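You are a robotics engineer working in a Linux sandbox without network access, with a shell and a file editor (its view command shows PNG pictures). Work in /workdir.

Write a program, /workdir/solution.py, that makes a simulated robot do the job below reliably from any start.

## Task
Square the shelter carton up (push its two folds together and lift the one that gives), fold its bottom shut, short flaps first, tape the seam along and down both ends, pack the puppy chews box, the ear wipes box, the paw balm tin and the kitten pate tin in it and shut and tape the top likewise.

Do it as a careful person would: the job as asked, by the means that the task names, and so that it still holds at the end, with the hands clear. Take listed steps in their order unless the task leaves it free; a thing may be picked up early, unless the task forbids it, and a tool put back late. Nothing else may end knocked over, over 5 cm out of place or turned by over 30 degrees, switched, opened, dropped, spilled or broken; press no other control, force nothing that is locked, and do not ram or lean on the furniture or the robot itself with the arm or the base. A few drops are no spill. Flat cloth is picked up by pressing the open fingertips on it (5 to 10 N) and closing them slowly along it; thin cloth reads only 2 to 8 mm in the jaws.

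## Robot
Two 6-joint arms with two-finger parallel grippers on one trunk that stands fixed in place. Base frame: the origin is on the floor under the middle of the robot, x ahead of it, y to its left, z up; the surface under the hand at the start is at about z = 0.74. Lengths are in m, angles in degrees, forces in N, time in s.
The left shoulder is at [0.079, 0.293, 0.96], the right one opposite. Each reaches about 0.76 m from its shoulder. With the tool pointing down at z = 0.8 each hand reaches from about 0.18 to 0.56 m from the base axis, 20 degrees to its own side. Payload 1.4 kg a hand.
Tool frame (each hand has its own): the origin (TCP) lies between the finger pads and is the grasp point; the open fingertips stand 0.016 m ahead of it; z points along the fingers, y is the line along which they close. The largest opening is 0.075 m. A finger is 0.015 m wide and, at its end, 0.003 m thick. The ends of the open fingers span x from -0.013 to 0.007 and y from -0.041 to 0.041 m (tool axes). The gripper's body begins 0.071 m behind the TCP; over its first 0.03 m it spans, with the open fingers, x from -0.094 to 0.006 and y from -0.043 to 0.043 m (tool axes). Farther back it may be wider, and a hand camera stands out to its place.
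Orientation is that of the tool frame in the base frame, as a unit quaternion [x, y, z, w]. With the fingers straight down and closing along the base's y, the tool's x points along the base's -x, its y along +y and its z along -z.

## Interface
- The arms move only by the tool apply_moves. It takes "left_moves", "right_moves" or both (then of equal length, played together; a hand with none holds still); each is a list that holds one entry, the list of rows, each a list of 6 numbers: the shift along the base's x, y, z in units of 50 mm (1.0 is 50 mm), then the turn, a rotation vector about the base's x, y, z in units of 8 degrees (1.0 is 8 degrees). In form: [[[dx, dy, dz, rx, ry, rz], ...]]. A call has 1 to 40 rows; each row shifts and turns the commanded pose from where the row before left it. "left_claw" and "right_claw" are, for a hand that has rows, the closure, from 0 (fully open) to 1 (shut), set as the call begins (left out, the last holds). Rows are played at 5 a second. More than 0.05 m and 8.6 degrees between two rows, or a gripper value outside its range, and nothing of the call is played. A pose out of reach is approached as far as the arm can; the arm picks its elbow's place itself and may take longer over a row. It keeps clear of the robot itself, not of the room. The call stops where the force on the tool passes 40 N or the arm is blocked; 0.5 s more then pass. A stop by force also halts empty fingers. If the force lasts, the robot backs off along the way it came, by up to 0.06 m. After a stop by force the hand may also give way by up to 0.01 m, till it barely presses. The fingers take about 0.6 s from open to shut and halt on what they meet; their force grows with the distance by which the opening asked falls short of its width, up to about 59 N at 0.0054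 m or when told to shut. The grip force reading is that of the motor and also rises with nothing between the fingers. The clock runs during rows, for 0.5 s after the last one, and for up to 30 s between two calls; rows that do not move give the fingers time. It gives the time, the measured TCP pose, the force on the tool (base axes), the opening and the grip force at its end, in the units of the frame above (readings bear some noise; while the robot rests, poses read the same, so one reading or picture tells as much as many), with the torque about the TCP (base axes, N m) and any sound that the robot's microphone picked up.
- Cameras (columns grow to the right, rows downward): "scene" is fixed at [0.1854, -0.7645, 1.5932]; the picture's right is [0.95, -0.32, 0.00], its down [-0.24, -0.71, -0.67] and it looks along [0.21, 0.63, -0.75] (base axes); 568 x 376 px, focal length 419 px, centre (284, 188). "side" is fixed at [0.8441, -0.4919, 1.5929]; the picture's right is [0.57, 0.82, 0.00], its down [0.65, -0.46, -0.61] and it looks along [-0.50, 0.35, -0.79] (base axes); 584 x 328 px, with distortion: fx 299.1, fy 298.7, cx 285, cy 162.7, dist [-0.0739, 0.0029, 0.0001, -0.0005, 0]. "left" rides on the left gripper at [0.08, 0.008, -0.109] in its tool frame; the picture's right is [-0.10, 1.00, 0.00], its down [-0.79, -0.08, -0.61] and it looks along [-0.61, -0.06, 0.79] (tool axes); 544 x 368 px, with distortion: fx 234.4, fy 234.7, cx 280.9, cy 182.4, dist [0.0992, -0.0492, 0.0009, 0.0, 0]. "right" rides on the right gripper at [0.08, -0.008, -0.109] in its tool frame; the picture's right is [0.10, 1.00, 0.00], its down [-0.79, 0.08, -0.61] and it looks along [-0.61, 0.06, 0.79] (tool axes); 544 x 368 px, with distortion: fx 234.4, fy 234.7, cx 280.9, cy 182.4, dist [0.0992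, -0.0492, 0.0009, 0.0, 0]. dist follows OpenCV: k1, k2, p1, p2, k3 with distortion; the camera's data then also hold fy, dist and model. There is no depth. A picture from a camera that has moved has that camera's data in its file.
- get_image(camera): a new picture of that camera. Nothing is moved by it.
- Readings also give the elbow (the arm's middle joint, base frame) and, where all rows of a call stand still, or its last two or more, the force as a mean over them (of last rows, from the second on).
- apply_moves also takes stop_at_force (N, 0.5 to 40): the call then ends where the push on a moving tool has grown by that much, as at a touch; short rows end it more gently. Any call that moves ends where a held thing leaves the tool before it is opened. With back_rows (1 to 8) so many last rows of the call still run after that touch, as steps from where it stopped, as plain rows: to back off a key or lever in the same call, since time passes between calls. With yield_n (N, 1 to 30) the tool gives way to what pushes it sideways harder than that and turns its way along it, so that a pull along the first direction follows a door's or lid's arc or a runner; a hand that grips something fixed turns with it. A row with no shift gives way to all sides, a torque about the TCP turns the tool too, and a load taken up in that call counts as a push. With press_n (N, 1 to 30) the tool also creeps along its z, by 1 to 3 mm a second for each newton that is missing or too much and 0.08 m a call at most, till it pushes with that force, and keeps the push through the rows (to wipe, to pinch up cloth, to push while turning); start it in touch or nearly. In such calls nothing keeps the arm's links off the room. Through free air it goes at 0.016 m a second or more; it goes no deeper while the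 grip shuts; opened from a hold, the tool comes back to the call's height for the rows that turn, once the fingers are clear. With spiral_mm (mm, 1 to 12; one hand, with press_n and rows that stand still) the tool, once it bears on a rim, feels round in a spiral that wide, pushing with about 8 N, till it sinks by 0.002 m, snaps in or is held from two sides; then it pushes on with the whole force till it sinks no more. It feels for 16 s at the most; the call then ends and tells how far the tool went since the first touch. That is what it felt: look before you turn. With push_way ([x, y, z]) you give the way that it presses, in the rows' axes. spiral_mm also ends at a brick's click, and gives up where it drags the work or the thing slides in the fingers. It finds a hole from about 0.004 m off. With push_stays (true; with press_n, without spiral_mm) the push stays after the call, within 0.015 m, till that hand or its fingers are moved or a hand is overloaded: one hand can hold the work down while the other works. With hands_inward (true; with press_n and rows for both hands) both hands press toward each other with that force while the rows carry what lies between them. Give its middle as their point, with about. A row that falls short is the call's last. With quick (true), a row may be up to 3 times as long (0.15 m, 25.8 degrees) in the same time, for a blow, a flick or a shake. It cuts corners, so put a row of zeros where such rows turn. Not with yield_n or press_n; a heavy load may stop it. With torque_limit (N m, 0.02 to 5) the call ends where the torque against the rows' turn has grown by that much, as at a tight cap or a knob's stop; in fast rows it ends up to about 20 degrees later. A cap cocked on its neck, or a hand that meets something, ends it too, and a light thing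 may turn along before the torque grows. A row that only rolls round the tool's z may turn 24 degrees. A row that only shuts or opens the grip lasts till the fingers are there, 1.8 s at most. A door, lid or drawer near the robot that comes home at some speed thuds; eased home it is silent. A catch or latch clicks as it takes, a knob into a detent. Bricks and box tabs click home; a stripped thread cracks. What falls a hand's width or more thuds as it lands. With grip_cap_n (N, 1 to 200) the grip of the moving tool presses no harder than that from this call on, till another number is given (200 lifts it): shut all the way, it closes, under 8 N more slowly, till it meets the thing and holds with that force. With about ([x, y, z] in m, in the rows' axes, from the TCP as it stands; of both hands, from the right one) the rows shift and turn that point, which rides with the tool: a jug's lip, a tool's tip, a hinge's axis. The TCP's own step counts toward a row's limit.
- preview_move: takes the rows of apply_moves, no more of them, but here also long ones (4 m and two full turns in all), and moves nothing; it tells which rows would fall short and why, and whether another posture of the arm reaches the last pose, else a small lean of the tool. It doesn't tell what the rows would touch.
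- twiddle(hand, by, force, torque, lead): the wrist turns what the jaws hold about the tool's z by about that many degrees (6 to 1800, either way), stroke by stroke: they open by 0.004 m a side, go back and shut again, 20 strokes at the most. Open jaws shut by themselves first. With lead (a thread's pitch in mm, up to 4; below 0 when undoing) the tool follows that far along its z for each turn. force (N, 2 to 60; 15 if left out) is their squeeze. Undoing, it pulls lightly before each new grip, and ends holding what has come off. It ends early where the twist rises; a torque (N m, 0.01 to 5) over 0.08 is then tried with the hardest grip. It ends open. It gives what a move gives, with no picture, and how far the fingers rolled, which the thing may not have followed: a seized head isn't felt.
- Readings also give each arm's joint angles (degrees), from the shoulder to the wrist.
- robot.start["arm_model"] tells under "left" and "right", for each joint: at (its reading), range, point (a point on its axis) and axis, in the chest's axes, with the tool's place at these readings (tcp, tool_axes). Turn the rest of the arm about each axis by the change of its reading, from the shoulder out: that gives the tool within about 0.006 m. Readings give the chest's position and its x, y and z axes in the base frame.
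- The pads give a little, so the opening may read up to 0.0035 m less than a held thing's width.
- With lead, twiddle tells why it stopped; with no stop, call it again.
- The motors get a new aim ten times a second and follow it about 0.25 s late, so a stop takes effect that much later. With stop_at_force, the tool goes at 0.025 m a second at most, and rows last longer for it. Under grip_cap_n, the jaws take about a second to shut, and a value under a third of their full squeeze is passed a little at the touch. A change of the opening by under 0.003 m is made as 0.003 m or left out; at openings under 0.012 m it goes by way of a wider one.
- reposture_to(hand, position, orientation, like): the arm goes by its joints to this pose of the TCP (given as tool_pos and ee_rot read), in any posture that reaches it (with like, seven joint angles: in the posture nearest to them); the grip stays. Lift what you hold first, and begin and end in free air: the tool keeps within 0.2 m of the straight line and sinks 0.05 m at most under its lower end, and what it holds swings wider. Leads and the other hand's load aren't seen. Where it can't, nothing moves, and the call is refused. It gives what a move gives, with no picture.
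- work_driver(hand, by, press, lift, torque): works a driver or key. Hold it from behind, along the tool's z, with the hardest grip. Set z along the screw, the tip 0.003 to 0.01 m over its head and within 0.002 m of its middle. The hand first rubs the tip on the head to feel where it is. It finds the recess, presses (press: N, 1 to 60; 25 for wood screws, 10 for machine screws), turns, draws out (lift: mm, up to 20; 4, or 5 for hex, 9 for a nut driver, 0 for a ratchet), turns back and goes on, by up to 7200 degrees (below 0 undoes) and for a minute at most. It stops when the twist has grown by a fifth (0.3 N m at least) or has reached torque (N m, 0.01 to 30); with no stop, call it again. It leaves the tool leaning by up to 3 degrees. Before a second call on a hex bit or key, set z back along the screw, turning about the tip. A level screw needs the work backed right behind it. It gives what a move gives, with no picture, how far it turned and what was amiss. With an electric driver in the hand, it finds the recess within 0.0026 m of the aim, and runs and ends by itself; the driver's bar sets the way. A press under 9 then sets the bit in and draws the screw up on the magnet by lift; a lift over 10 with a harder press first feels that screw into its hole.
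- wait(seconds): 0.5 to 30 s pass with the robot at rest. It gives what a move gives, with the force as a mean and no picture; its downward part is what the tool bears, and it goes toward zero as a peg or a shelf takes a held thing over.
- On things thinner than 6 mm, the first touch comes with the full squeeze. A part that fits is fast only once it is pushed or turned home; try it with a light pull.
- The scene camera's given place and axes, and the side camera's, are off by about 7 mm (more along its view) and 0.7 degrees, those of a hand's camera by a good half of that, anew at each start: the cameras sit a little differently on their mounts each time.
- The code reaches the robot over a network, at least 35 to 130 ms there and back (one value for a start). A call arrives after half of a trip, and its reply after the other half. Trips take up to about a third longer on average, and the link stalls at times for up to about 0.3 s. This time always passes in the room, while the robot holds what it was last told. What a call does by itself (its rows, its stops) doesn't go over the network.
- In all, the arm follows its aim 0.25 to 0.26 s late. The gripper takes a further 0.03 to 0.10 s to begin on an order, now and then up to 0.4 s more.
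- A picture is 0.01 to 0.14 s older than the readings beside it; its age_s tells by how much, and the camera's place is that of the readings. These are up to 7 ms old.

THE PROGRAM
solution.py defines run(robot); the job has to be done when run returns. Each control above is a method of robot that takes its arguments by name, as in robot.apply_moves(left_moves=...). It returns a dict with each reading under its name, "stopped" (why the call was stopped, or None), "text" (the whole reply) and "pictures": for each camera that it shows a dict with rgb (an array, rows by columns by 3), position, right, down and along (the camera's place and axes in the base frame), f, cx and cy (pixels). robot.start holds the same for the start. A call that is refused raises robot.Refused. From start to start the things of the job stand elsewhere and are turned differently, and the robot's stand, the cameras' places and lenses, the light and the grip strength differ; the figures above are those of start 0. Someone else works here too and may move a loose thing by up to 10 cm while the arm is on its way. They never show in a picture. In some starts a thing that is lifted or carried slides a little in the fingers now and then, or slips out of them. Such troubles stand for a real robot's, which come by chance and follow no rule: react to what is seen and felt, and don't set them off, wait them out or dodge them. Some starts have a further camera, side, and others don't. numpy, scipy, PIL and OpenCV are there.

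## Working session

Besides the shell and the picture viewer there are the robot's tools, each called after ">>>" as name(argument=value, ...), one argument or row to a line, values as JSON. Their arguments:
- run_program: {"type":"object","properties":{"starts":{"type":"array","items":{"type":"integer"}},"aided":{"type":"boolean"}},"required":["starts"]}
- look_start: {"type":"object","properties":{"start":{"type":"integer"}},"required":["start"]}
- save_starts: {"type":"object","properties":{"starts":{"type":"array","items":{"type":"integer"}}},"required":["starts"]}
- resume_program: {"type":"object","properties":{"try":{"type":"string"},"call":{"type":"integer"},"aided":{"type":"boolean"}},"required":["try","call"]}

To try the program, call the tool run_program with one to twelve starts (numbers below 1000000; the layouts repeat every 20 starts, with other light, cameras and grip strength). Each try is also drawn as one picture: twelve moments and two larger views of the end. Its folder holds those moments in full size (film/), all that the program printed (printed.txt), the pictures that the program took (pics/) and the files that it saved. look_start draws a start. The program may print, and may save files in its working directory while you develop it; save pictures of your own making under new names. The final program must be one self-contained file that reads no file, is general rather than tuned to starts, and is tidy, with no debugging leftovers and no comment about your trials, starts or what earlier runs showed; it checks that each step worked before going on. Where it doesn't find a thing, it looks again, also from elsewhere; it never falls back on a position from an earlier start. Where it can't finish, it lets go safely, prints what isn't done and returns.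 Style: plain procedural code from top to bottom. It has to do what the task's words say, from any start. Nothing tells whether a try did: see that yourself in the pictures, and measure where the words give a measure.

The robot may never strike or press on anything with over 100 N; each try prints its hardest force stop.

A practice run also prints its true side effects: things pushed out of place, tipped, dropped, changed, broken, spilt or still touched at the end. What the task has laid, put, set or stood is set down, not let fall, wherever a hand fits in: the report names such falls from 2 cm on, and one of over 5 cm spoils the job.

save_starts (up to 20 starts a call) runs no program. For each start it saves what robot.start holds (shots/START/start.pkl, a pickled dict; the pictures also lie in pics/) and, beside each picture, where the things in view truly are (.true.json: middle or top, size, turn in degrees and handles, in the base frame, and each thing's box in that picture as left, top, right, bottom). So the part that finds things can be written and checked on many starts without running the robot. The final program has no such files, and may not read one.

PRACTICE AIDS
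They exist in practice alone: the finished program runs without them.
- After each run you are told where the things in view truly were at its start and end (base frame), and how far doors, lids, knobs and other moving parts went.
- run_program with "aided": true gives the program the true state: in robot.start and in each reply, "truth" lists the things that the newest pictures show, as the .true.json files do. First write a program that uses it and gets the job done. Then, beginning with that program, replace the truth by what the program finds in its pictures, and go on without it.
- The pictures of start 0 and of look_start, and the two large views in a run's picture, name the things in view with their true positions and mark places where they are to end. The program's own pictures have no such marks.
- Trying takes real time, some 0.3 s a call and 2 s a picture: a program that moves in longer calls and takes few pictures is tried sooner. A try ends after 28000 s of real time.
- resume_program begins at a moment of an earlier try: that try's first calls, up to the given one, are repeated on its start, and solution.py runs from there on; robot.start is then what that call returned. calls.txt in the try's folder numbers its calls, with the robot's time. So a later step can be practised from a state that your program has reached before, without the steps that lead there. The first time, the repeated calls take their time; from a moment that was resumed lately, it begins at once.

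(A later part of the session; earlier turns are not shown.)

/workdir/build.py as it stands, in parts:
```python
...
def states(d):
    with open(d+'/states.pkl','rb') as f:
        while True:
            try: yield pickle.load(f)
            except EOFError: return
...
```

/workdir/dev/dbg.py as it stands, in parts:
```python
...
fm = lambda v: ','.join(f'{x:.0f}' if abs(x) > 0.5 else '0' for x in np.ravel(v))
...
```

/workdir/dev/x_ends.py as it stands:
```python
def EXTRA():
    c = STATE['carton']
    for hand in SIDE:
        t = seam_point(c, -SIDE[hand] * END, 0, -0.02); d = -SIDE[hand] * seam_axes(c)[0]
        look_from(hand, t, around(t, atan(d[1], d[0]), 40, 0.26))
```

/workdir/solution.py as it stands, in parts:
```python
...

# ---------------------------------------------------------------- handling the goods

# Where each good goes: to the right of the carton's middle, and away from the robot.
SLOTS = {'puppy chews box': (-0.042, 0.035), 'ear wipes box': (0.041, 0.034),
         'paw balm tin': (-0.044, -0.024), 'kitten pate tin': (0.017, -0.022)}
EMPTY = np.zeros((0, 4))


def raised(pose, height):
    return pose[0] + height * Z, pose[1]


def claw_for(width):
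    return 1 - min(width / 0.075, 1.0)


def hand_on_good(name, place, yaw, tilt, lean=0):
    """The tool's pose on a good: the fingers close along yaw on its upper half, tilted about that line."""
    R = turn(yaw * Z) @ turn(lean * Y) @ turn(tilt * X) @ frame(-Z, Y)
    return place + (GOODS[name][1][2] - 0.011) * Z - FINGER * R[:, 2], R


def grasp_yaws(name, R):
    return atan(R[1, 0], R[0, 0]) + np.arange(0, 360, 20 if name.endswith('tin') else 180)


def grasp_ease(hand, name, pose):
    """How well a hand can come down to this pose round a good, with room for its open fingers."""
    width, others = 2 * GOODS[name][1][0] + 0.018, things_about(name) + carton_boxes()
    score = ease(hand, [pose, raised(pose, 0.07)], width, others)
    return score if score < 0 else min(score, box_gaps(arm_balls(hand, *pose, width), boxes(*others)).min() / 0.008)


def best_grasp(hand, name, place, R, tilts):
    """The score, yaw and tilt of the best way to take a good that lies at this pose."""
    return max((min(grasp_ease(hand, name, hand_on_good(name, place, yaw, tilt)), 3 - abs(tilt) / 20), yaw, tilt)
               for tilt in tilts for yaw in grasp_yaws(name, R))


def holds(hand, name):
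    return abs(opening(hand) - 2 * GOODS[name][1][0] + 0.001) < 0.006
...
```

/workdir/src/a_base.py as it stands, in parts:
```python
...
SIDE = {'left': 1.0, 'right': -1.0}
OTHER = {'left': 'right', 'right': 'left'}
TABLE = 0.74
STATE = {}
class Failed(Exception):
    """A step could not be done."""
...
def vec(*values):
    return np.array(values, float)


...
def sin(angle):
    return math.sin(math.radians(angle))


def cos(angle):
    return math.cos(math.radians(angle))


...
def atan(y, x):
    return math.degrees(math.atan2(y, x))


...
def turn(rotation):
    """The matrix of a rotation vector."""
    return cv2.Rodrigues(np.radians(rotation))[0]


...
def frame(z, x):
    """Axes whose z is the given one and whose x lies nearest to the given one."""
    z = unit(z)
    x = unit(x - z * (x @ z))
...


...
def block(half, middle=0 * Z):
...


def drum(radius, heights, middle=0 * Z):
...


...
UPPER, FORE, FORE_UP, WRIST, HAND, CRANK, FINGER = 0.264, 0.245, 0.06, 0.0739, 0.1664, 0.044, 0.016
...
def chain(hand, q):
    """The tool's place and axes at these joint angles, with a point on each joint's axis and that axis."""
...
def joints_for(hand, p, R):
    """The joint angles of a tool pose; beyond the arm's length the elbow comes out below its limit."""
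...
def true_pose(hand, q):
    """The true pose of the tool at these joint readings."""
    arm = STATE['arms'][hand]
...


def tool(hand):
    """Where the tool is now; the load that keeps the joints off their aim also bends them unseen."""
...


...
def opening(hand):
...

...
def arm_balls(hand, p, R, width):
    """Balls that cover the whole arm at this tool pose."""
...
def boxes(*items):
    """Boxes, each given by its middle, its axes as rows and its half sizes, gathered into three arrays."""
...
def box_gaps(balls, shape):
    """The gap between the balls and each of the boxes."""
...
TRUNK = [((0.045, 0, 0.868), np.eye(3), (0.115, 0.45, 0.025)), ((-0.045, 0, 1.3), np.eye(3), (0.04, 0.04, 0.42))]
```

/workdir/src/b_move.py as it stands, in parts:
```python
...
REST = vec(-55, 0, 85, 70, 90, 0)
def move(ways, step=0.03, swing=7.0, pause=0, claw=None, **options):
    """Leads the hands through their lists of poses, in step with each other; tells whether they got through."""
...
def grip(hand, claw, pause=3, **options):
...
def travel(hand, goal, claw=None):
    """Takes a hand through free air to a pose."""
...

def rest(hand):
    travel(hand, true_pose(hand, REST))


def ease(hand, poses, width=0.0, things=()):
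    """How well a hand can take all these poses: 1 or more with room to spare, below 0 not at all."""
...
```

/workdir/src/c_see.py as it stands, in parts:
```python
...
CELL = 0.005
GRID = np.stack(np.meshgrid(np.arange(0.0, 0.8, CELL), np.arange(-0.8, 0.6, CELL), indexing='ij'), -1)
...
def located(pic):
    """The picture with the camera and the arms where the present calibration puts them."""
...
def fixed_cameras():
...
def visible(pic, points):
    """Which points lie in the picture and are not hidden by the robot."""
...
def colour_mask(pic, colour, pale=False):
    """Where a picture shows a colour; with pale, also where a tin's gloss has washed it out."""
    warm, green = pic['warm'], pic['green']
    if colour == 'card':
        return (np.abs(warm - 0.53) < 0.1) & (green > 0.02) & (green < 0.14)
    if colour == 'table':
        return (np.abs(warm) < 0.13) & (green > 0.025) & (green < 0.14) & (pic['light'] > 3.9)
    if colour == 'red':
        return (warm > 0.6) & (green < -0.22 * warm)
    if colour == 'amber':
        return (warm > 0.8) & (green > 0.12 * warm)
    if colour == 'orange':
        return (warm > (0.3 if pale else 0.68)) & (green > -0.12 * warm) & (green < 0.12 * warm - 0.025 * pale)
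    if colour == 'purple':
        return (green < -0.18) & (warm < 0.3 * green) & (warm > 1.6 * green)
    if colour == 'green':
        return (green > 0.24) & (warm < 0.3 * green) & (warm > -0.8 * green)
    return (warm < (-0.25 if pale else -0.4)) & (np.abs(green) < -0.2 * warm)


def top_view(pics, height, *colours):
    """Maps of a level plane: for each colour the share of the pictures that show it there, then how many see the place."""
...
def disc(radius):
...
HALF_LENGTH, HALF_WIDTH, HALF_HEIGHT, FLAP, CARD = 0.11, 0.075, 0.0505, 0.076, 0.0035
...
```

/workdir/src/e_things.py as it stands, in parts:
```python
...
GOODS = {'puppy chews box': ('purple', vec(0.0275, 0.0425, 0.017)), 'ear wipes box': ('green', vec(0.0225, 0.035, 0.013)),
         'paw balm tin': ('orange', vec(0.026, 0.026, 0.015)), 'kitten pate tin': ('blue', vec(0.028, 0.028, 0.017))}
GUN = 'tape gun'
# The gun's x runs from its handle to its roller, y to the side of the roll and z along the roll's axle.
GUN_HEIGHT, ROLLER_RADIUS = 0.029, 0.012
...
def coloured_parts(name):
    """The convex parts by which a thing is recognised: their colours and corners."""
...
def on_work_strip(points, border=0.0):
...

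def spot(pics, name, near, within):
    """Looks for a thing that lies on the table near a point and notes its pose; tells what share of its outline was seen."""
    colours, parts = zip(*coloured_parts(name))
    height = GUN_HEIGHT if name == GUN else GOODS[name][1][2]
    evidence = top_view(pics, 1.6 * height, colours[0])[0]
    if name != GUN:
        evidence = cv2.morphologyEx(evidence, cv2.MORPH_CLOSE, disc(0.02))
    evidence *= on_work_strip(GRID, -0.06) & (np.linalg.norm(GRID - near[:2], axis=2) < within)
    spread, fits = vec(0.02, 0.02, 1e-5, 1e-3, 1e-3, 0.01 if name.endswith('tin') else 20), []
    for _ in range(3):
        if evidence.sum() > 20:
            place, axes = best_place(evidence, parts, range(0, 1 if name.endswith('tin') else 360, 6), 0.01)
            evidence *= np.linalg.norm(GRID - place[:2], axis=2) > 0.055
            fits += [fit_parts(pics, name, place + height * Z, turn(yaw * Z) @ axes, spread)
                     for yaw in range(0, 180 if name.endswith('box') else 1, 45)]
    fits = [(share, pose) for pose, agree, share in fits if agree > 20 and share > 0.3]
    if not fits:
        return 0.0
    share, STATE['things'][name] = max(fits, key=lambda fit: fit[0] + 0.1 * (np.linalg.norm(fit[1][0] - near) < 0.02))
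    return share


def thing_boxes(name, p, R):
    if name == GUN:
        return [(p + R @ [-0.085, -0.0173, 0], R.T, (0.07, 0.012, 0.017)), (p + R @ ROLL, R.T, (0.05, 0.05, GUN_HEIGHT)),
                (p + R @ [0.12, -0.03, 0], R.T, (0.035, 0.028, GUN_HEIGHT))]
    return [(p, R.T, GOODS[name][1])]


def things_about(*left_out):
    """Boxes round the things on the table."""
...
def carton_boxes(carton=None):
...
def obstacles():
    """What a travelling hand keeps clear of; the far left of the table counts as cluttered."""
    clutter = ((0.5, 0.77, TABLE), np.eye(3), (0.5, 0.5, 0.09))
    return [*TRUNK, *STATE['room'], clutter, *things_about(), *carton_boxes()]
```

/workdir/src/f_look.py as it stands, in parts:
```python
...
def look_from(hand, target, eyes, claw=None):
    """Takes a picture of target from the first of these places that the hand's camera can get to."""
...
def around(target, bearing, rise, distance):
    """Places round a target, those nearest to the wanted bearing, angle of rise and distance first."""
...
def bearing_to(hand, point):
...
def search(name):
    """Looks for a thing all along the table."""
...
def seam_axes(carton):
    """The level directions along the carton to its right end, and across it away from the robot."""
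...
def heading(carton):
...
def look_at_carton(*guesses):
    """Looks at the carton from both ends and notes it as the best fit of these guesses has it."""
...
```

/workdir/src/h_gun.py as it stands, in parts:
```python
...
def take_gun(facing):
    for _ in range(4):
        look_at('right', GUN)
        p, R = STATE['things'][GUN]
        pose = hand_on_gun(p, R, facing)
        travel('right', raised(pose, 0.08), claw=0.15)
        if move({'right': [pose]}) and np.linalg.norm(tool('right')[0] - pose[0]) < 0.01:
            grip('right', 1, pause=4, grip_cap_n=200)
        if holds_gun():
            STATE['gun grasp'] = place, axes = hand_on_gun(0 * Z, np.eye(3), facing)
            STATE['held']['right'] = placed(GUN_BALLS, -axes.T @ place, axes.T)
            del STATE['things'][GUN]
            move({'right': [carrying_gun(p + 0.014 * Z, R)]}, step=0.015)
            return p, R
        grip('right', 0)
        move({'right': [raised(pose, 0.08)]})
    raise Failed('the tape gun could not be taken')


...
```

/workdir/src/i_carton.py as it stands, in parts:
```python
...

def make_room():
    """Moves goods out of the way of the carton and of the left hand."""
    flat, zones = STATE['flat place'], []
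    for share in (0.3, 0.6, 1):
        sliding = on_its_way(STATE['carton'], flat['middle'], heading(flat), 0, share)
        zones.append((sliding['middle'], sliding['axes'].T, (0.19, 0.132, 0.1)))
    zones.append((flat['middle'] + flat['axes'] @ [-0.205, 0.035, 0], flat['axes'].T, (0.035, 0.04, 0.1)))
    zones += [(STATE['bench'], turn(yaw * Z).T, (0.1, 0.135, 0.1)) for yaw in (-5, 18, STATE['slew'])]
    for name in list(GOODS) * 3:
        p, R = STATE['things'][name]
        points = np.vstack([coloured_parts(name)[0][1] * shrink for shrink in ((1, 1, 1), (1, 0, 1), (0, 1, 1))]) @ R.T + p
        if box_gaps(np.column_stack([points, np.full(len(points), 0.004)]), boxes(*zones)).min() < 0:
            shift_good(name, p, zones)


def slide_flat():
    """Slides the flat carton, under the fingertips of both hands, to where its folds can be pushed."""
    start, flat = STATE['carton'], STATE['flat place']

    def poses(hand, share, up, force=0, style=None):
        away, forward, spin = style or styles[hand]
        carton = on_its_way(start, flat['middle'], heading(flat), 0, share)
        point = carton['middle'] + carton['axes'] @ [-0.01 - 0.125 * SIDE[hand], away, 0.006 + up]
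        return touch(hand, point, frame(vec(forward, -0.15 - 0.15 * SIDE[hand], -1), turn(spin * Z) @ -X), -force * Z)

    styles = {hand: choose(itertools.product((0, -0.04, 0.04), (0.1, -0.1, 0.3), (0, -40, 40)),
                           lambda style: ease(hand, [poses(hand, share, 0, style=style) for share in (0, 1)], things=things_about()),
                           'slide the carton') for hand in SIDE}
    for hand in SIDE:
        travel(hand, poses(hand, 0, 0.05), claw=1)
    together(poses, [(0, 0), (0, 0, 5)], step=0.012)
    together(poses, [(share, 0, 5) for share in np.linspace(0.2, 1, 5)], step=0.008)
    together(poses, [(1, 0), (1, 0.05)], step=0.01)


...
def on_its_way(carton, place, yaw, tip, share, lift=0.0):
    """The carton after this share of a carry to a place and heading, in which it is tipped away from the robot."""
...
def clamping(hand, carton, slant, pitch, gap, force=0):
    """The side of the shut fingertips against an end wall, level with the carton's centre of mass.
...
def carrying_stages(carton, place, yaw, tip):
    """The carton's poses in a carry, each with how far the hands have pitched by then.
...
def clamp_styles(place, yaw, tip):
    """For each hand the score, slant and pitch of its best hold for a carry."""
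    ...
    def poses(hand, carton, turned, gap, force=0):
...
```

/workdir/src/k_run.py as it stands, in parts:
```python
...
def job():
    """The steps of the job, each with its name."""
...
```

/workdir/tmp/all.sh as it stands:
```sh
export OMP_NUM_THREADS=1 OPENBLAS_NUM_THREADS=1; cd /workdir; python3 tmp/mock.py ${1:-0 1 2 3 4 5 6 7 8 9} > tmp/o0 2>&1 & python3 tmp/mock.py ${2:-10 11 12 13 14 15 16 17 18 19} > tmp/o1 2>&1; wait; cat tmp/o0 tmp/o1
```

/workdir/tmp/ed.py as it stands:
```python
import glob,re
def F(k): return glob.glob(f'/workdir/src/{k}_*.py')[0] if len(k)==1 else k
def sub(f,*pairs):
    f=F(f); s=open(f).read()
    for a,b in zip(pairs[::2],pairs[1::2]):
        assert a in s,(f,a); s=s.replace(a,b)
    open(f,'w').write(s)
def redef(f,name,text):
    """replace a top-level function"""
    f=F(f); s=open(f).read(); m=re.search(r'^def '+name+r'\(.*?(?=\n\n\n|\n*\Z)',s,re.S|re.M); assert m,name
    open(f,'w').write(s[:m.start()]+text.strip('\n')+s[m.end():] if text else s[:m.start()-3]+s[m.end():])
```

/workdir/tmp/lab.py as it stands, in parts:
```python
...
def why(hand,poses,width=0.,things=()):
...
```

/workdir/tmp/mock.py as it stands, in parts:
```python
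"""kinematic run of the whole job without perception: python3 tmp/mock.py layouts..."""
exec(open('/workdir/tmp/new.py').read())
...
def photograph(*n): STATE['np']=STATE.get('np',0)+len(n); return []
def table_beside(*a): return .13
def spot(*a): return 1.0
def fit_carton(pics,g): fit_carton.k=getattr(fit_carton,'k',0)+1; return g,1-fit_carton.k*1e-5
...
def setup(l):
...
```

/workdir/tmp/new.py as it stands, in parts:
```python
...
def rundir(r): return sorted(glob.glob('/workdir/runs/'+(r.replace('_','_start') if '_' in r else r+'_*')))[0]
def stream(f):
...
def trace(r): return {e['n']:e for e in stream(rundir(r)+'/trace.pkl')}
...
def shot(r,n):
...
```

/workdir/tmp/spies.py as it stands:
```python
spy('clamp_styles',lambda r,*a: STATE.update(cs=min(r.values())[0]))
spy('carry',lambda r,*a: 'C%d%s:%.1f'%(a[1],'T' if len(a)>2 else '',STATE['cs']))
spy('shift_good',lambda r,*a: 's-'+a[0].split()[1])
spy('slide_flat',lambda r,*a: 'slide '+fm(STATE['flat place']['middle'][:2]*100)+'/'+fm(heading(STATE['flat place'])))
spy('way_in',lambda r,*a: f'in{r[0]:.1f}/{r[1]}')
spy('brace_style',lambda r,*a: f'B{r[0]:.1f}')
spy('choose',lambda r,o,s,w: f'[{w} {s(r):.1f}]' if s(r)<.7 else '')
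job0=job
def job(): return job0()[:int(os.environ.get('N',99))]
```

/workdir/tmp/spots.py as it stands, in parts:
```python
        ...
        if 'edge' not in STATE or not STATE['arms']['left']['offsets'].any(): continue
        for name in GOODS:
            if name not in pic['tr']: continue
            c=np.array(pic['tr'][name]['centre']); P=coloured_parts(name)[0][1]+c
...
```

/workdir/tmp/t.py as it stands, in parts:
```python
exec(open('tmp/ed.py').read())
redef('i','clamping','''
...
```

View /tmp/m.png

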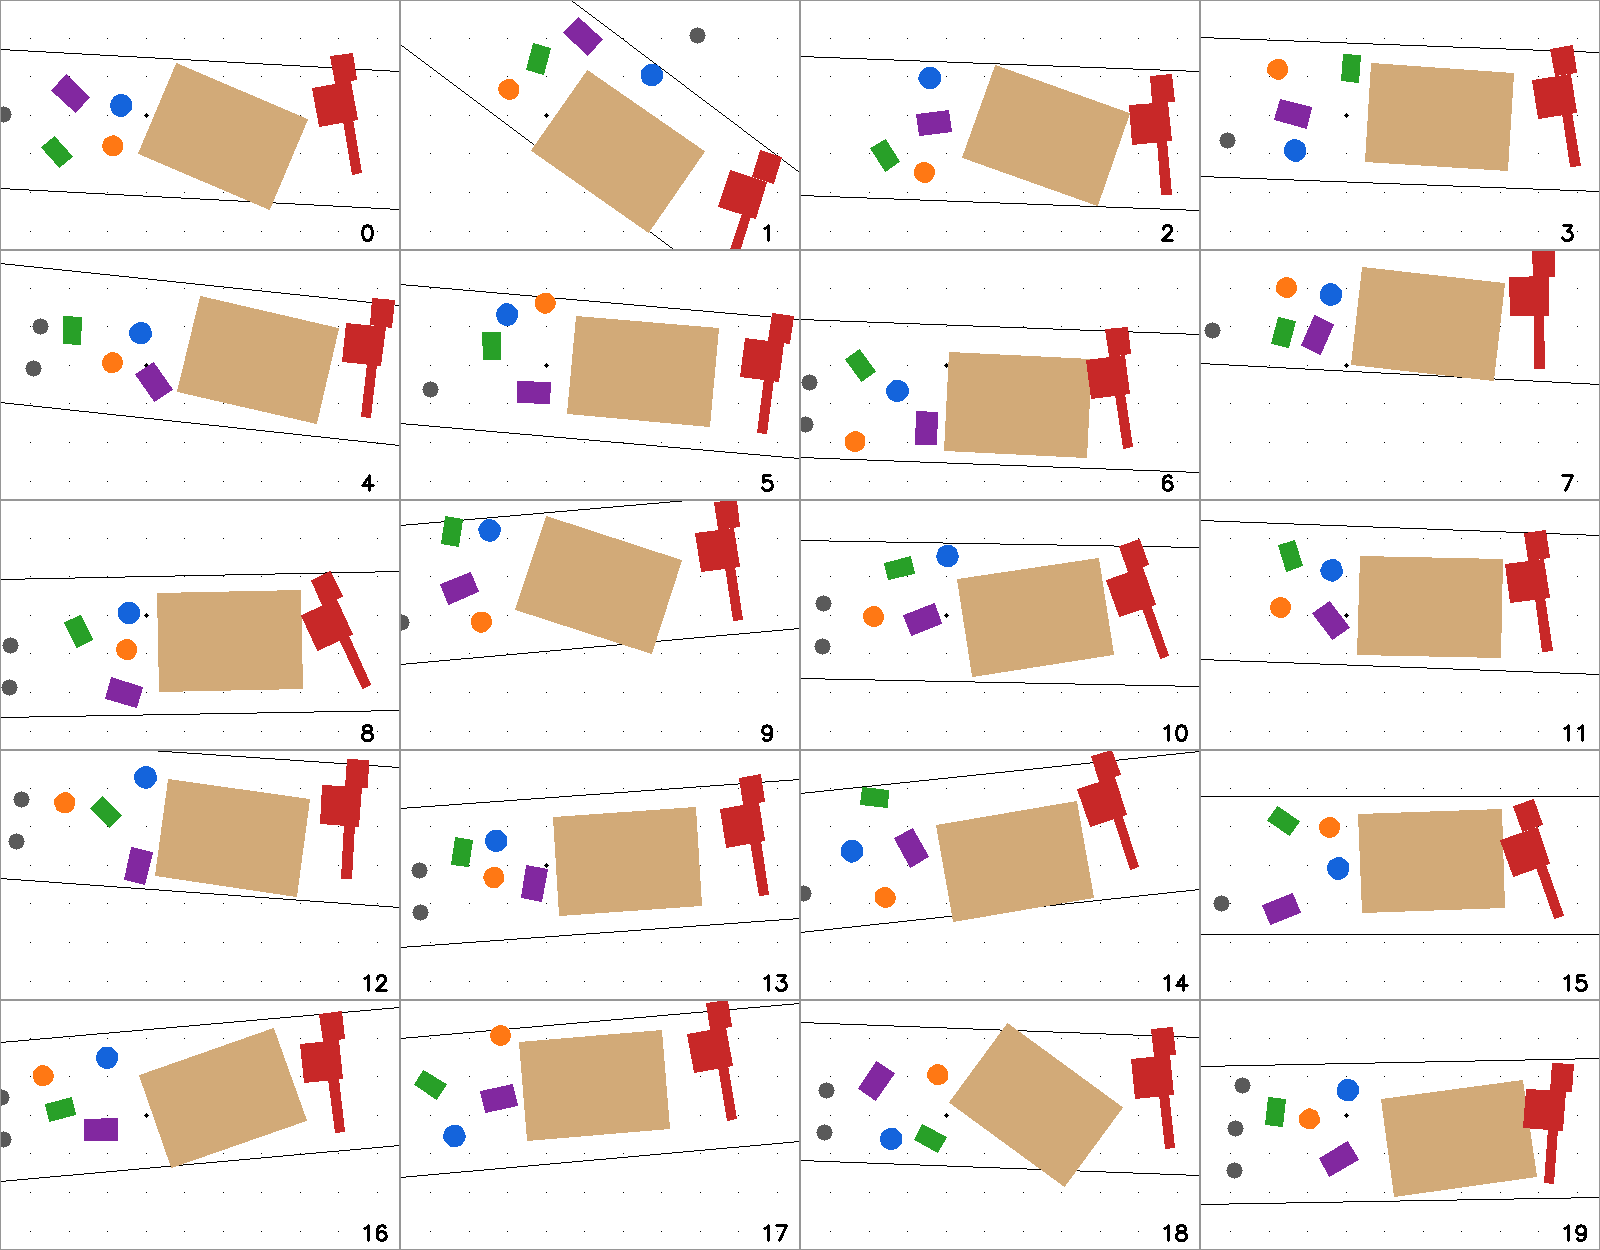

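```bash
cd /workdir && cat > /tmp/e.py <<'EOF'
exec(open('tmp/ed.py').read())
sub('e','def spot(pics, name, near, within):','def spot(pics, name, near, within, least=0.3):','share > 0.3]','share > least]')
redef('b','rest','''
def rest(hand):
    if np.abs(joints_for(hand, *STATE['aim'][hand]) - REST).max() > 1:
        travel(hand, true_pose(hand, REST))
''')
redef('f','look_at','''
def look_at(name):
    """Takes a fresh look at a thing on the table and at the goods round it, if need be from elsewhere too."""
    for aside in (0, 70, -70):
        target = STATE['things'][name][0]
        hand = 'left' if target[1] > 0.05 else 'right'
        if target[1] > -0.4:
            rest(OTHER[hand])
        eyes = around(target, bearing_to(hand, target) + aside, 75 - abs(aside) / 4, 0.32 if name == GUN else 0.27)
        pics = look_from(hand, target, eyes, claw=0)
        for other, (place, _) in STATE['things'].items():
            if other not in (name, GUN) and visible(pics[0], drum(0.03, [0], place)).all():
                spot(pics, other, place, 0.14, least=0.7)
        share = spot(pics, name, target, 0.32 if name == GUN else 0.16)
        if share > 0.6 and np.linalg.norm(STATE['things'][name][0] - target) < 0.05:
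            return
    search(name)
''')
sub('h',"look_at('right', GUN)","look_at(GUN)")
open(F('g'),'w').write('''

# ---------------------------------------------------------------- handling the goods

# Where each good goes: to the right of the carton's middle, and away from the robot.
SLOTS = {'puppy chews box': (-0.05, 0.037), 'ear wipes box': (0.045, 0.04),
         'paw balm tin': (-0.025, -0.026), 'kitten pate tin': (0.037, -0.02)}
EMPTY = np.zeros((0, 4))


def raised(pose, height):
    return pose[0] + height * Z, pose[1]


def claw_for(width):
    return 1 - min(width / 0.075, 1.0)


def hand_on_good(name, place, yaw, tilt, lean=0):
    """The tool's pose on a good: the fingers close along yaw near its top, tilted about that line and leaning along it."""
    half = GOODS[name][1]
    R = turn(yaw * Z) @ turn(lean * Y) @ turn(tilt * X) @ frame(-Z, Y)
    return place + (half[2] - 0.011 - 0.4 * half[0] * abs(sin(lean))) * Z - FINGER * R[:, 2], R


def grasp_ease(hand, name, pose):
    """How well a hand can come down to this pose round a good, with room for its open fingers."""
    width, others = 2 * GOODS[name][1][0] + 0.018, [*things_about(name), *carton_boxes(), CLUTTER]
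    score = ease(hand, [pose, raised(pose, 0.06)], width, others)
    return score if score < 0 else min(score, box_gaps(arm_balls(hand, *pose, width), boxes(*others)).min() / 0.008 + 0.5)


def grasps(hand, name, place, R, tilts, leans=(0,)):
    """The ways to take a good that lies at this pose, the best first: score, hand, yaw, tilt and lean of each."""
    yaws = atan(R[1, 0], R[0, 0]) + np.arange(0, 360, 20 if name.endswith('tin') else 180)
    return sorted(((min(grasp_ease(hand, name, hand_on_good(name, place, yaw, tilt, lean)), 2 - abs(tilt - tilts[0]) / 50 - abs(lean) / 20),
                    hand, yaw, tilt, lean) for yaw, tilt, lean in itertools.product(yaws, tilts, leans)), reverse=True)


def holds(hand, name):
    return abs(opening(hand) - 2 * GOODS[name][1][0] + 0.001) < 0.006


def pick(name, hand, *style):
    """Takes a good from the table, if a last look shows it still in its place; tells whether the hand has it."""
    place, half = STATE['things'][name][0], GOODS[name][1]
    rest(OTHER[hand])
    travel(hand, raised(hand_on_good(name, place, *style), 0.06), claw=claw_for(2 * half[0] + 0.018))
    if not spot(photograph(hand), name, place, 0.15) or np.linalg.norm(STATE['things'][name][0] - place) > 0.01:
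        return False
    place = STATE['things'][name][0]
    pose = hand_on_good(name, place, *style)
    if move({hand: [raised(pose, 0.03), pose]}, step=0.016) and np.linalg.norm(tool(hand)[0] - pose[0]) < 0.008:
        grip(hand, 1, pause=6, grip_cap_n=12)
        if holds(hand, name):
            move({hand: [raised(pose, 0.045)]}, step=0.016)
    if not holds(hand, name):
        grip(hand, claw_for(2 * half[0] + 0.018))
        move({hand: [raised(pose, 0.06)]})
        return False
    del STATE['things'][name]
    corners = block(half - 0.013) @ turn(style[0] * Z).T + place - pose[0]
    STATE['held'][hand], STATE['taken at'] = np.column_stack([corners @ pose[1], np.full(8, 0.013)]), pose
    return True


def release(hand, name, way_out):
    """Opens the fingers a little and takes the hand away; tells whether it still had the good."""
    had = holds(hand, name)
    grip(hand, claw_for(2 * GOODS[name][1][0] + 0.008))
    STATE['held'][hand] = EMPTY
    move({hand: way_out})
    return had


def free_places(name, near, zones):
    """Places on the table, the nearest first, at which a good is clear of the other things and of these boxes."""
    radius = np.linalg.norm(GOODS[name][1][:2]) if name.endswith('box') else GOODS[name][1][0]
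    cells = GRID[::4, ::4][on_work_strip(GRID[::4, ::4], 0.035)]
    shape = boxes(*things_about(name), *carton_boxes(), CLUTTER, *zones)
    for cell in sorted(cells[np.linalg.norm(cells - near[:2], axis=1) < 0.35], key=lambda cell: np.linalg.norm(cell - near[:2])):
        ball = vec(*cell, TABLE + GOODS[name][1][2], radius)
        if box_gaps(ball[None], shape).min() > 0.012:
            yield ball[:3]


def shift_good(name, near, zones=(), suits=lambda place, R: True):
    """Tries once to put a good at a free place near a point, one that suits; tells whether there was a way to try."""
    options = sorted((grasp for hand in SIDE for grasp in grasps(hand, name, *STATE['things'][name], (0, 15, -15, 30, -30, -42), (0, 10, -10, 20, -20))))
    options = {(hand, tilt): (score, hand, yaw, tilt, lean) for score, hand, yaw, tilt, lean in options if score > 0.1}
    plans = ((grasp, place, yaw) for grasp in sorted(options.values(), reverse=True) for place in free_places(name, near, zones)
             for yaw in grasp[2] + vec(0, 30, -30, 60, -60, 90, -90, 120, -120, 150, -150)
             if grasp_ease(grasp[1], name, hand_on_good(name, place, yaw, grasp[3])) >= 1 and suits(place, turn(yaw * Z)))
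    plan = next(plans, None)
    if plan is None:
        return False
    (_, hand, *style), place, yaw = plan
    if pick(name, hand, *style):
        pose = hand_on_good(name, place, yaw, style[1])
        travel(hand, raised(pose, 0.045))
        if holds(hand, name):
            move({hand: [raised(pose, 0.002)]}, step=0.015)
        STATE['things'][name] = place, turn(yaw * Z)
        if release(hand, name, [raised(pose, 0.06)]):
            return True
    look_at(name)
    return True


def way_in(name):
    """The score, tilt and poses with which the right hand can best lower a good to its slot between the upright flaps.

    It comes in upright over the seam and leans out to the slot on the way down."""
    carton, half, (right, away) = STATE['carton'], GOODS[name][1], SLOTS[name]
    along, across = seam_axes(carton)
    place = carton['middle'] + right * along + (CARD + half[2] + 0.014 - HALF_HEIGHT) * Z
    walls, ways = boxes(*carton_boxes()), []
    skews = (0, -8, 8, -16, 16) if name.endswith('tin') else (0, -6, 6)
    for side, skew, tilt, lean in itertools.product((0, 180), skews, range(-18, 25, 6), range(-20, 21, 5)):
        way = [hand_on_good(name, place + share * away * across + height * Z, heading(carton) + side + skew, tilt, share * lean - (1 - share) * 8 * cos(side))
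               for height, share in ((0.18, 0), (0.1, 0.5), (0.04, 1), (0, 1))]
        score = ease('right', way[::3], 0.06)
        if score > 0:
            balls = np.vstack([arm_balls('right', *pose, 2 * half[0] + 0.004) for pose in way[1:]])
            score = min(score, 0.5 + box_gaps(balls, walls).min() / 0.02)
        ways.append((score, tilt, way))
    return max(ways, key=lambda way: way[0])


def in_carton(name):
    """Whether a good shows on the carton's floor, from where the right hand is or from two other places."""
    carton, (colour, half) = STATE['carton'], GOODS[name]
    inside = (np.abs((GRID - carton['middle'][:2]) @ np.array(seam_axes(carton))[:, :2].T) < (HALF_LENGTH, HALF_WIDTH)).all(2)
    others = (look_from('right', carton['middle'], around(carton['middle'], bearing, 75, 0.36)) for bearing in (-90, 180))
    return any(top_view(pics, 2 * (CARD + half[2]), colour)[0][inside].sum() * CELL ** 2 > 0.0005
               for pics in itertools.chain([photograph('right')], others))


def pack(name):
    """Puts a good into the carton with the right hand; if need be it is first brought within that hand's reach."""
    look_at(name)
    for _ in range(10):
        score, tilt, way = way_in(name)
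        if score < 0.1:
            raise Failed('the hand does not fit into the carton')
        tilts = (tilt, tilt - 6, tilt + 6, tilt - math.copysign(12, tilt))
        score, *grasp = grasps('right', name, *STATE['things'][name], tilts)[0]
        if score < 0.7:
            if not shift_good(name, vec(0.32, 0.03, TABLE), suits=lambda p, R: grasps('right', name, p, R, tilts)[0][0] > 1.3):
                raise Failed(f'no way to move the {name}')
            continue
        place = STATE['things'][name]
        if pick(name, *grasp):
            travel('right', way[0])
            if holds('right', name):
                move({'right': way[1:-1]}, step=0.02)
                move({'right': way[-1:]}, step=0.01)
                release('right', name, way[-2::-1])
            STATE['held']['right'] = EMPTY
            if in_carton(name):
                glance_at_carton()
                return
            STATE['things'][name] = place
        look_at(name)
    raise Failed(f'the {name} could not be packed')
''')
sub('e','''    """What a travelling hand keeps clear of; the far left of the table counts as cluttered."""
    clutter = ((0.5, 0.77, TABLE), np.eye(3), (0.5, 0.5, 0.09))
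    return [*TRUNK, *STATE['room'], clutter,''','''    """What a travelling hand keeps clear of."""
    return [*TRUNK, *STATE['room'], CLUTTER,''',"GUN = 'tape gun'\n","""# The far left of the table holds other people's things.
CLUTTER = ((0.5, 0.785, TABLE), np.eye(3), (0.5, 0.5, 0.085))
GUN = 'tape gun'
""")
open(F('f'),'a').write('''

def glance_at_carton():
    """Makes sure, if it can without moving a hand, that the carton stands where it is noted."""
    carton, share = fit_carton(photograph('right', *fixed_cameras()), STATE['carton'])
    if share < 0.55 or np.linalg.norm(carton['middle'] - STATE['carton']['middle']) > 0.006 or abs(heading(carton) - heading(STATE['carton'])) > 2:
        look_at_carton()
''')
redef('i','make_room','''
def make_room():
    """Moves goods out of the way of the carton and of the left hand."""
    flat, zones = STATE['flat place'], []
    for share in (0.3, 0.6, 1):
        sliding = on_its_way(STATE['carton'], flat['middle'], heading(flat), 0, share)
        zones.append((sliding['middle'], sliding['axes'].T, (0.19, 0.132, 0.1)))
    zones.append((flat['middle'] + flat['axes'] @ [-0.205, 0.035, 0], flat['axes'].T, (0.035, 0.04, 0.1)))
    zones += [(STATE['bench'], turn(yaw * Z).T, (0.1, 0.135, 0.1)) for yaw in (-5, 18, STATE['slew'])]
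    for name in list(GOODS) * 3:
        p, R = STATE['things'][name]
        points = np.vstack([coloured_parts(name)[0][1] * shrink for shrink in ((1, 1, 1), (1, 0, 1), (0, 1, 1))]) @ R.T + p
        if box_gaps(np.column_stack([points, np.full(len(points), 0.004)]), boxes(*zones)).min() < 0:
            shift_good(name, p, zones)
''')
sub('i',"[poses(hand, share, 0, style=style) for share in (0, 1)]","[poses(hand, share, up, style=style) for share in (0, 1) for up in (0, 0.05)]")
sub('tmp/mock.py',"def spot(*a): return 1.0","def spot(*a,**k): return 1.0\ndef in_carton(*a): return True\ndef visible(*a): return np.zeros(1)\ndef tape_gaps(*a): return []\nlook_from0=look_from\ndef look_from(*a,**k): look_from0(*a,**k); return [0]")
EOF
python3 /tmp/e.py; time sh tmp/all.sh "0 3 8" "5 9 12"
```

```text
0 815s 281c 72p cpu21 s-pate slide 37,-18/-4 C-10T:0.9 C37:0.4 B1.1 C-3:0.9 C4T:1.0 C-3T:1.0 in0.5/24 s-chews in0.5/24 in0.6/-18 s-wipes in0.6/-18 in0.7/-12 in0.5/-18 C37:0.8 B1.1
3 809s 280c 70p cpu22 s-wipes slide 41,-22/-4 C4T:1.0 C38:1.0 B1.1 C4T:0.5 C4T:1.0 in0.8/24 s-chews in0.8/24 in0.7/-18 s-wipes in0.7/-18 in0.6/-12 s-balm in0.6/-12 in0.7/-18 C38:1.0 B1.2
8 851s 305c 77p cpu21 s-chews s-balm s-pate slide 35,-16/0 C-3:1.0 C4T:0.6 C31:1.0 B1.1 C-3:1.0 C4T:1.0 C4T:1.0 in0.8/24 s-chews in0.8/24 in0.6/-18 s-wipes in0.6/-18 in0.6/-12 in0.7/-18 C31:1.0 B1.0
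5 640s 217c 62p cpu20 slide 41,-22/-4 C-3T:1.0 C38:0.6 B1.1 C4T:0.5 C-3T:1.0 in0.7/24 s-chews in0.7/24 in0.6/-18 s-wipes in0.6/-18 in0.7/-12 s-balm in0.7/-12 in0.6/-18 s-pate in0.6/-18 FAIL 18 turn the seam toward the gun: no posture to carry the carton @carry:208<stand_at:245<<lambda>:17
9 437s 147c 39p cpu8 slide 44,-17/-4 C4T:1.0 C39:1.0 B1.1 C4T:1.0 C4T:1.0 in0.8/24 s-chews in0.8/24 in0.7/-18 s-wipes FAIL 13 pack the ear wipes box: no way to move the ear wipes box @pack:150
12 40s 21c 2p cpu21 s-chews [look 0.5] FAIL 4 square the carton up: the left hand finds no free way @route:68<travel:74<look_from:19<look_from:34<look_at_carton:154<square_up:136
real	1m3.891s
user	1m51.723s
sys	0m0.436s
```

```bash
cd /workdir && cat >> tmp/lab.py <<'EOF'
def until(l,k,fail=False):
    """mock state before step k (cached); with fail, run step k until it fails and return the frames"""
    f=f'/tmp/st_{l}_{k}.pkl'; m=setup(l)
    if os.path.exists(f) and not os.environ.get('FRESH'):
        st,m.c,m.r=pickle.load(open(f,'rb')); STATE.update(st)
    else:
        for name,g in job()[:k]: g()
        pickle.dump(({a:b for a,b in STATE.items() if a!='robot'},m.c,m.r),open(f,'wb'))
    if fail:
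        try: job()[k][1]()
        except Failed as e: print('failed:',e); return {fr.f_code.co_name:fr.f_locals for fr,_ in traceback.walk_tb(e.__traceback__)}
EOF
cat > /tmp/t.py <<'EOF'
exec(open('/workdir/tmp/lab.py').read())
fr=until(5,18,1); c=STATE['carton']; print(fm(c['middle']*1000),heading(c),clamp_styles(STATE['bench'],STATE['slew'],0), fm(STATE['gun park'][0]*1000))
st=carrying_stages(c,STATE['bench'],STATE['slew'],0)
for h in SIDE:
  for pitch in (130,150,170): print(h,pitch,why(h,[clamping(h,k,34,pitch,g) for k in (c,st[-1][0]) for g in (0,.025)],things=things_about()))
fr=until(12,4,1); g=fr['route']['goal']; print(fm(g[0]*1000),why('left',[g],0.075,things=obstacles()),fm(fr['route']['start']),fm(fr['route']['end']),fm(fr['route']['ends']*1000),fm(tool('right')[0]*1000))
fr=until(9,13,1); n='ear wipes box'; print({k.split()[1]:fm(v[0]*1000) for k,v in STATE['things'].items()},fr['pack']['tilts'],fr['pack']['_'],grasps('right',n,*STATE['things'][n],fr['pack']['tilts'])[:2])
EOF
time python3 /tmp/t.py
```

```text
failed: no posture to carry the carton
410,-170,794 -3.000000000000005 {'left': (1.0, 34, 178), 'right': (np.float64(-0.033823147223728964), 30, 110)} 350,-610,769
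left 130 0.7 #3 trunk0 16mm ball 60,0,-120 | 0.9 #2 trunk0 23mm ball 85,0,-118 | 2.8 #0 trunk0 70mm ball 61,35,-476
left 150 -0.2 #3 trunk0 -5mm ball 85,0,-118 | 0.4 #2 trunk0 11mm ball 85,0,-118 | 2.8 #0 trunk0 69mm ball 188,63,-438
left 170 0.6 #3 trunk0 16mm ball 85,0,-118 | 1.3 #2 trunk0 31mm ball 85,0,-118 | 2.6 #0 trunk0 64mm ball 287,114,-362
right 130 -5.4 #3 box1 -43mm ball -63,-65,-166 | -3.3 #2 box1 -27mm ball -68,-64,-166 | 2.3 #3 trunk0 58mm ball 57,375,-173
right 150 -9.9 #3 box1 -79mm ball -76,-60,-166 | -7.9 #2 box1 -63mm ball -79,-59,-166 | 2.0 #3 j4=72
right 170 -13.6 #3 box1 -109mm ball -80,-49,-163 | -12.5 #2 box1 -100mm ball -88,-52,-166 | -1.8 #3 j4=103
failed: the left hand finds no free way
340,-136,874 1.7 #0 j6=104 | 2.7 #0 trunk0 67mm ball 85,0,-118 | 8.3 #0 box2 67mm ball 85,0,-118 -55,0,85,70,90,0 55,27,122,-21,98,104 67,160,123,332,142,224,300,262,491,419,479,118,145,119,218,144,118,218,141,113,211,182,160,244,21 380,60,839
failed: no way to move the ear wipes box
{'wipes': '618,245,753', 'balm': '383,169,755', 'pate': '621,147,757', 'gun': '523,-543,769'} (-18, -24, -12, -6.0) 0 [(np.float64(-1.404901861026095), 'right', np.float64(261.0), -6.0, 0), (np.float64(-1.404901861026095), 'right', np.float64(261.0), -12, 0)]
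real	0m49.920s
user	0m49.513s
sys	0m0.063s
```

```bash
cd /workdir && cat > /tmp/e.py <<'EOF'
exec(open('tmp/ed.py').read())
sub('c',"    if colour == 'red':","    if colour == 'any':\n        return (np.abs(warm) > 0.25) | (np.abs(green - 0.05) > 0.15)\n    if colour == 'red':")
sub('e',"def thing_boxes(",'''def find_bystanders(pics):
    """Notes boxes round the things left of the carton that stand taller than the goods."""
    coloured, seen = top_view(pics, 0.065, 'any')
    tall = (coloured > 0.9) & (seen > 1) & on_work_strip(GRID) & (GRID[..., 1] > STATE['carton']['middle'][1] + 0.27)
    count, labels = cv2.connectedComponents(cv2.morphologyEx(tall.astype(np.uint8), cv2.MORPH_OPEN, disc(0.005)))
    blobs = [GRID[labels == label] for label in range(1, count)]
    STATE['room'] += [(vec(*(blob.max(0) + blob.min(0)) / 2, TABLE), np.eye(3), (*np.ptp(blob, axis=0) / 2 + 0.003, 0.085))
                      for blob in blobs if len(blob) > 25]


def thing_boxes(''')
sub('f',"    for name in GOODS:\n        if spot(pics, name, middle + 0.2","    find_bystanders(pics)\n    for name in GOODS:\n        if spot(pics, name, middle + 0.2",
"        for hand in SIDE:\n            pics += look_from(hand, middle","        for hand in sorted(SIDE, key=lambda hand: SIDE[hand] * (tool(hand)[0] - middle)[1]):\n            pics += look_from(hand, middle")
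sub('g',"[*things_about(name), *carton_boxes(), CLUTTER]","things_about(name) + carton_boxes()")
EOF
python3 /tmp/e.py; cat > /tmp/t.py <<'EOF'
exec(open('/workdir/tmp/new.py').read())
for r in ('051_13','051_0','051_6','051_3'):
    end=[e[0] for e in stream(rundir(r)+'/states.pkl') if e[1]==1][0]
    fs=[f for f in sorted(glob.glob(rundir(r)+'/s???_*.pkl')) if int(f.split('/')[-1][1:4])<=end]
    ns=[int(f.split('/')[-1][1:4]) for f in [f for f in fs if 'scene' in f or 'side' in f]+fs[-2:]]
    pics=[shot(r,n) for n in ns if n]; st=dict(STATE); pics=[located(p) for p in pics]; find_bystanders(pics)
    print(r,ns,[(fm(b[0][:2]*1000),fm(np.array(b[2][:2])*1000)) for b in STATE['room'][2:]])
    print('   ',{(t['name'],fm(np.array(t['centre'])*1000)) for e in trace(r).values() for t in e['r'].get('truth') or [] if 'centre' in t and not any(k in t['name'] for k in ('carton','gun',*GOODS))})
EOF
python3 /tmp/t.py
```

```text
051_13 [0, 0, 36, 37, 39, 41] [('277,323', '25,30')]
    {('leaflet', '668,287,873'), ('forked post', '265,878,749'), ('leaflet', '714,-416,873'), ('treat tube', '499,317,781'), ('treat tube', '388,329,781'), ('keeper cap', '291,468,749'), ('treat tube', '278,326,781'), ('forked post', '270,801,749'), ('wiring chart', '692,-65,873'), ('spinner base', '421,582,756')}
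051_0 [0, 0, 36, 37, 39, 41] [('295,380', '23,33'), ('405,370', '28,48'), ('473,453', '66,146')]
    {('keeper cap', '318,517,749'), ('treat tube', '513,349,781'), ('spinner base', '456,620,756'), ('forked post', '324,850,749'), ('leaflet', '679,306,873'), ('wiring chart', '674,-46,873'), ('leaflet', '667,-399,873'), ('treat tube', '403,371,781'), ('treat tube', '293,377,781')}
051_6 [0, 0, 36, 37, 39, 41] [('248,368', '26,31')]
    {('spinner base', '416,604,756'), ('treat tube', '355,356,781'), ('leaflet', '596,-421,873'), ('forked post', '291,838,749'), ('leaflet', '629,284,873'), ('treat tube', '464,332,781'), ('keeper cap', '275,505,749'), ('treat tube', '246,366,781'), ('wiring chart', '614,-69,873')}
051_3 [0, 0, 36, 37, 39, 41] [('338,303', '25,30'), ('425,388', '13,35'), ('458,293', '16,20')]
    {('leaflet', '717,218,873'), ('wiring chart', '694,-134,873'), ('keeper cap', '368,447,749'), ('treat tube', '554,269,781'), ('treat tube', '445,296,781'), ('forked post', '391,780,749'), ('spinner base', '511,543,756'), ('leaflet', '669,-486,873'), ('treat tube', '336,308,781')}
```

```bash
cd /workdir && cat > /tmp/t2.py <<'EOF'
exec(open('/workdir/tmp/new.py').read())
rows=[]
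for r in ('051_13','051_0','051_6','051_3'):
    pics=[shot(r,n) for n in (36,37,39,41)]; pics=[located(p) for p in pics]; row=[]
    for ps in (pics,[pics[0]]+pics[2:]):
        a,t,s=top_view(ps,0.06,'any','table'); row+=[np.dstack([a,a,a*.7+.3*(s<2)]),np.dstack([1-t]*3)]
    im=np.hstack([cv2.resize((m[30:130,140:280][::-1,::-1]*255).astype(np.uint8),(210,150),interpolation=0) for m in row]+[cv2.resize(p['rgb'][...,::-1],(222,150)) for p in pics[2:]]); rows.append(im)
cv2.imwrite('/tmp/m.png',np.vstack(rows))
EOF
python3 /tmp/t2.py
```

```text
(no output)
```

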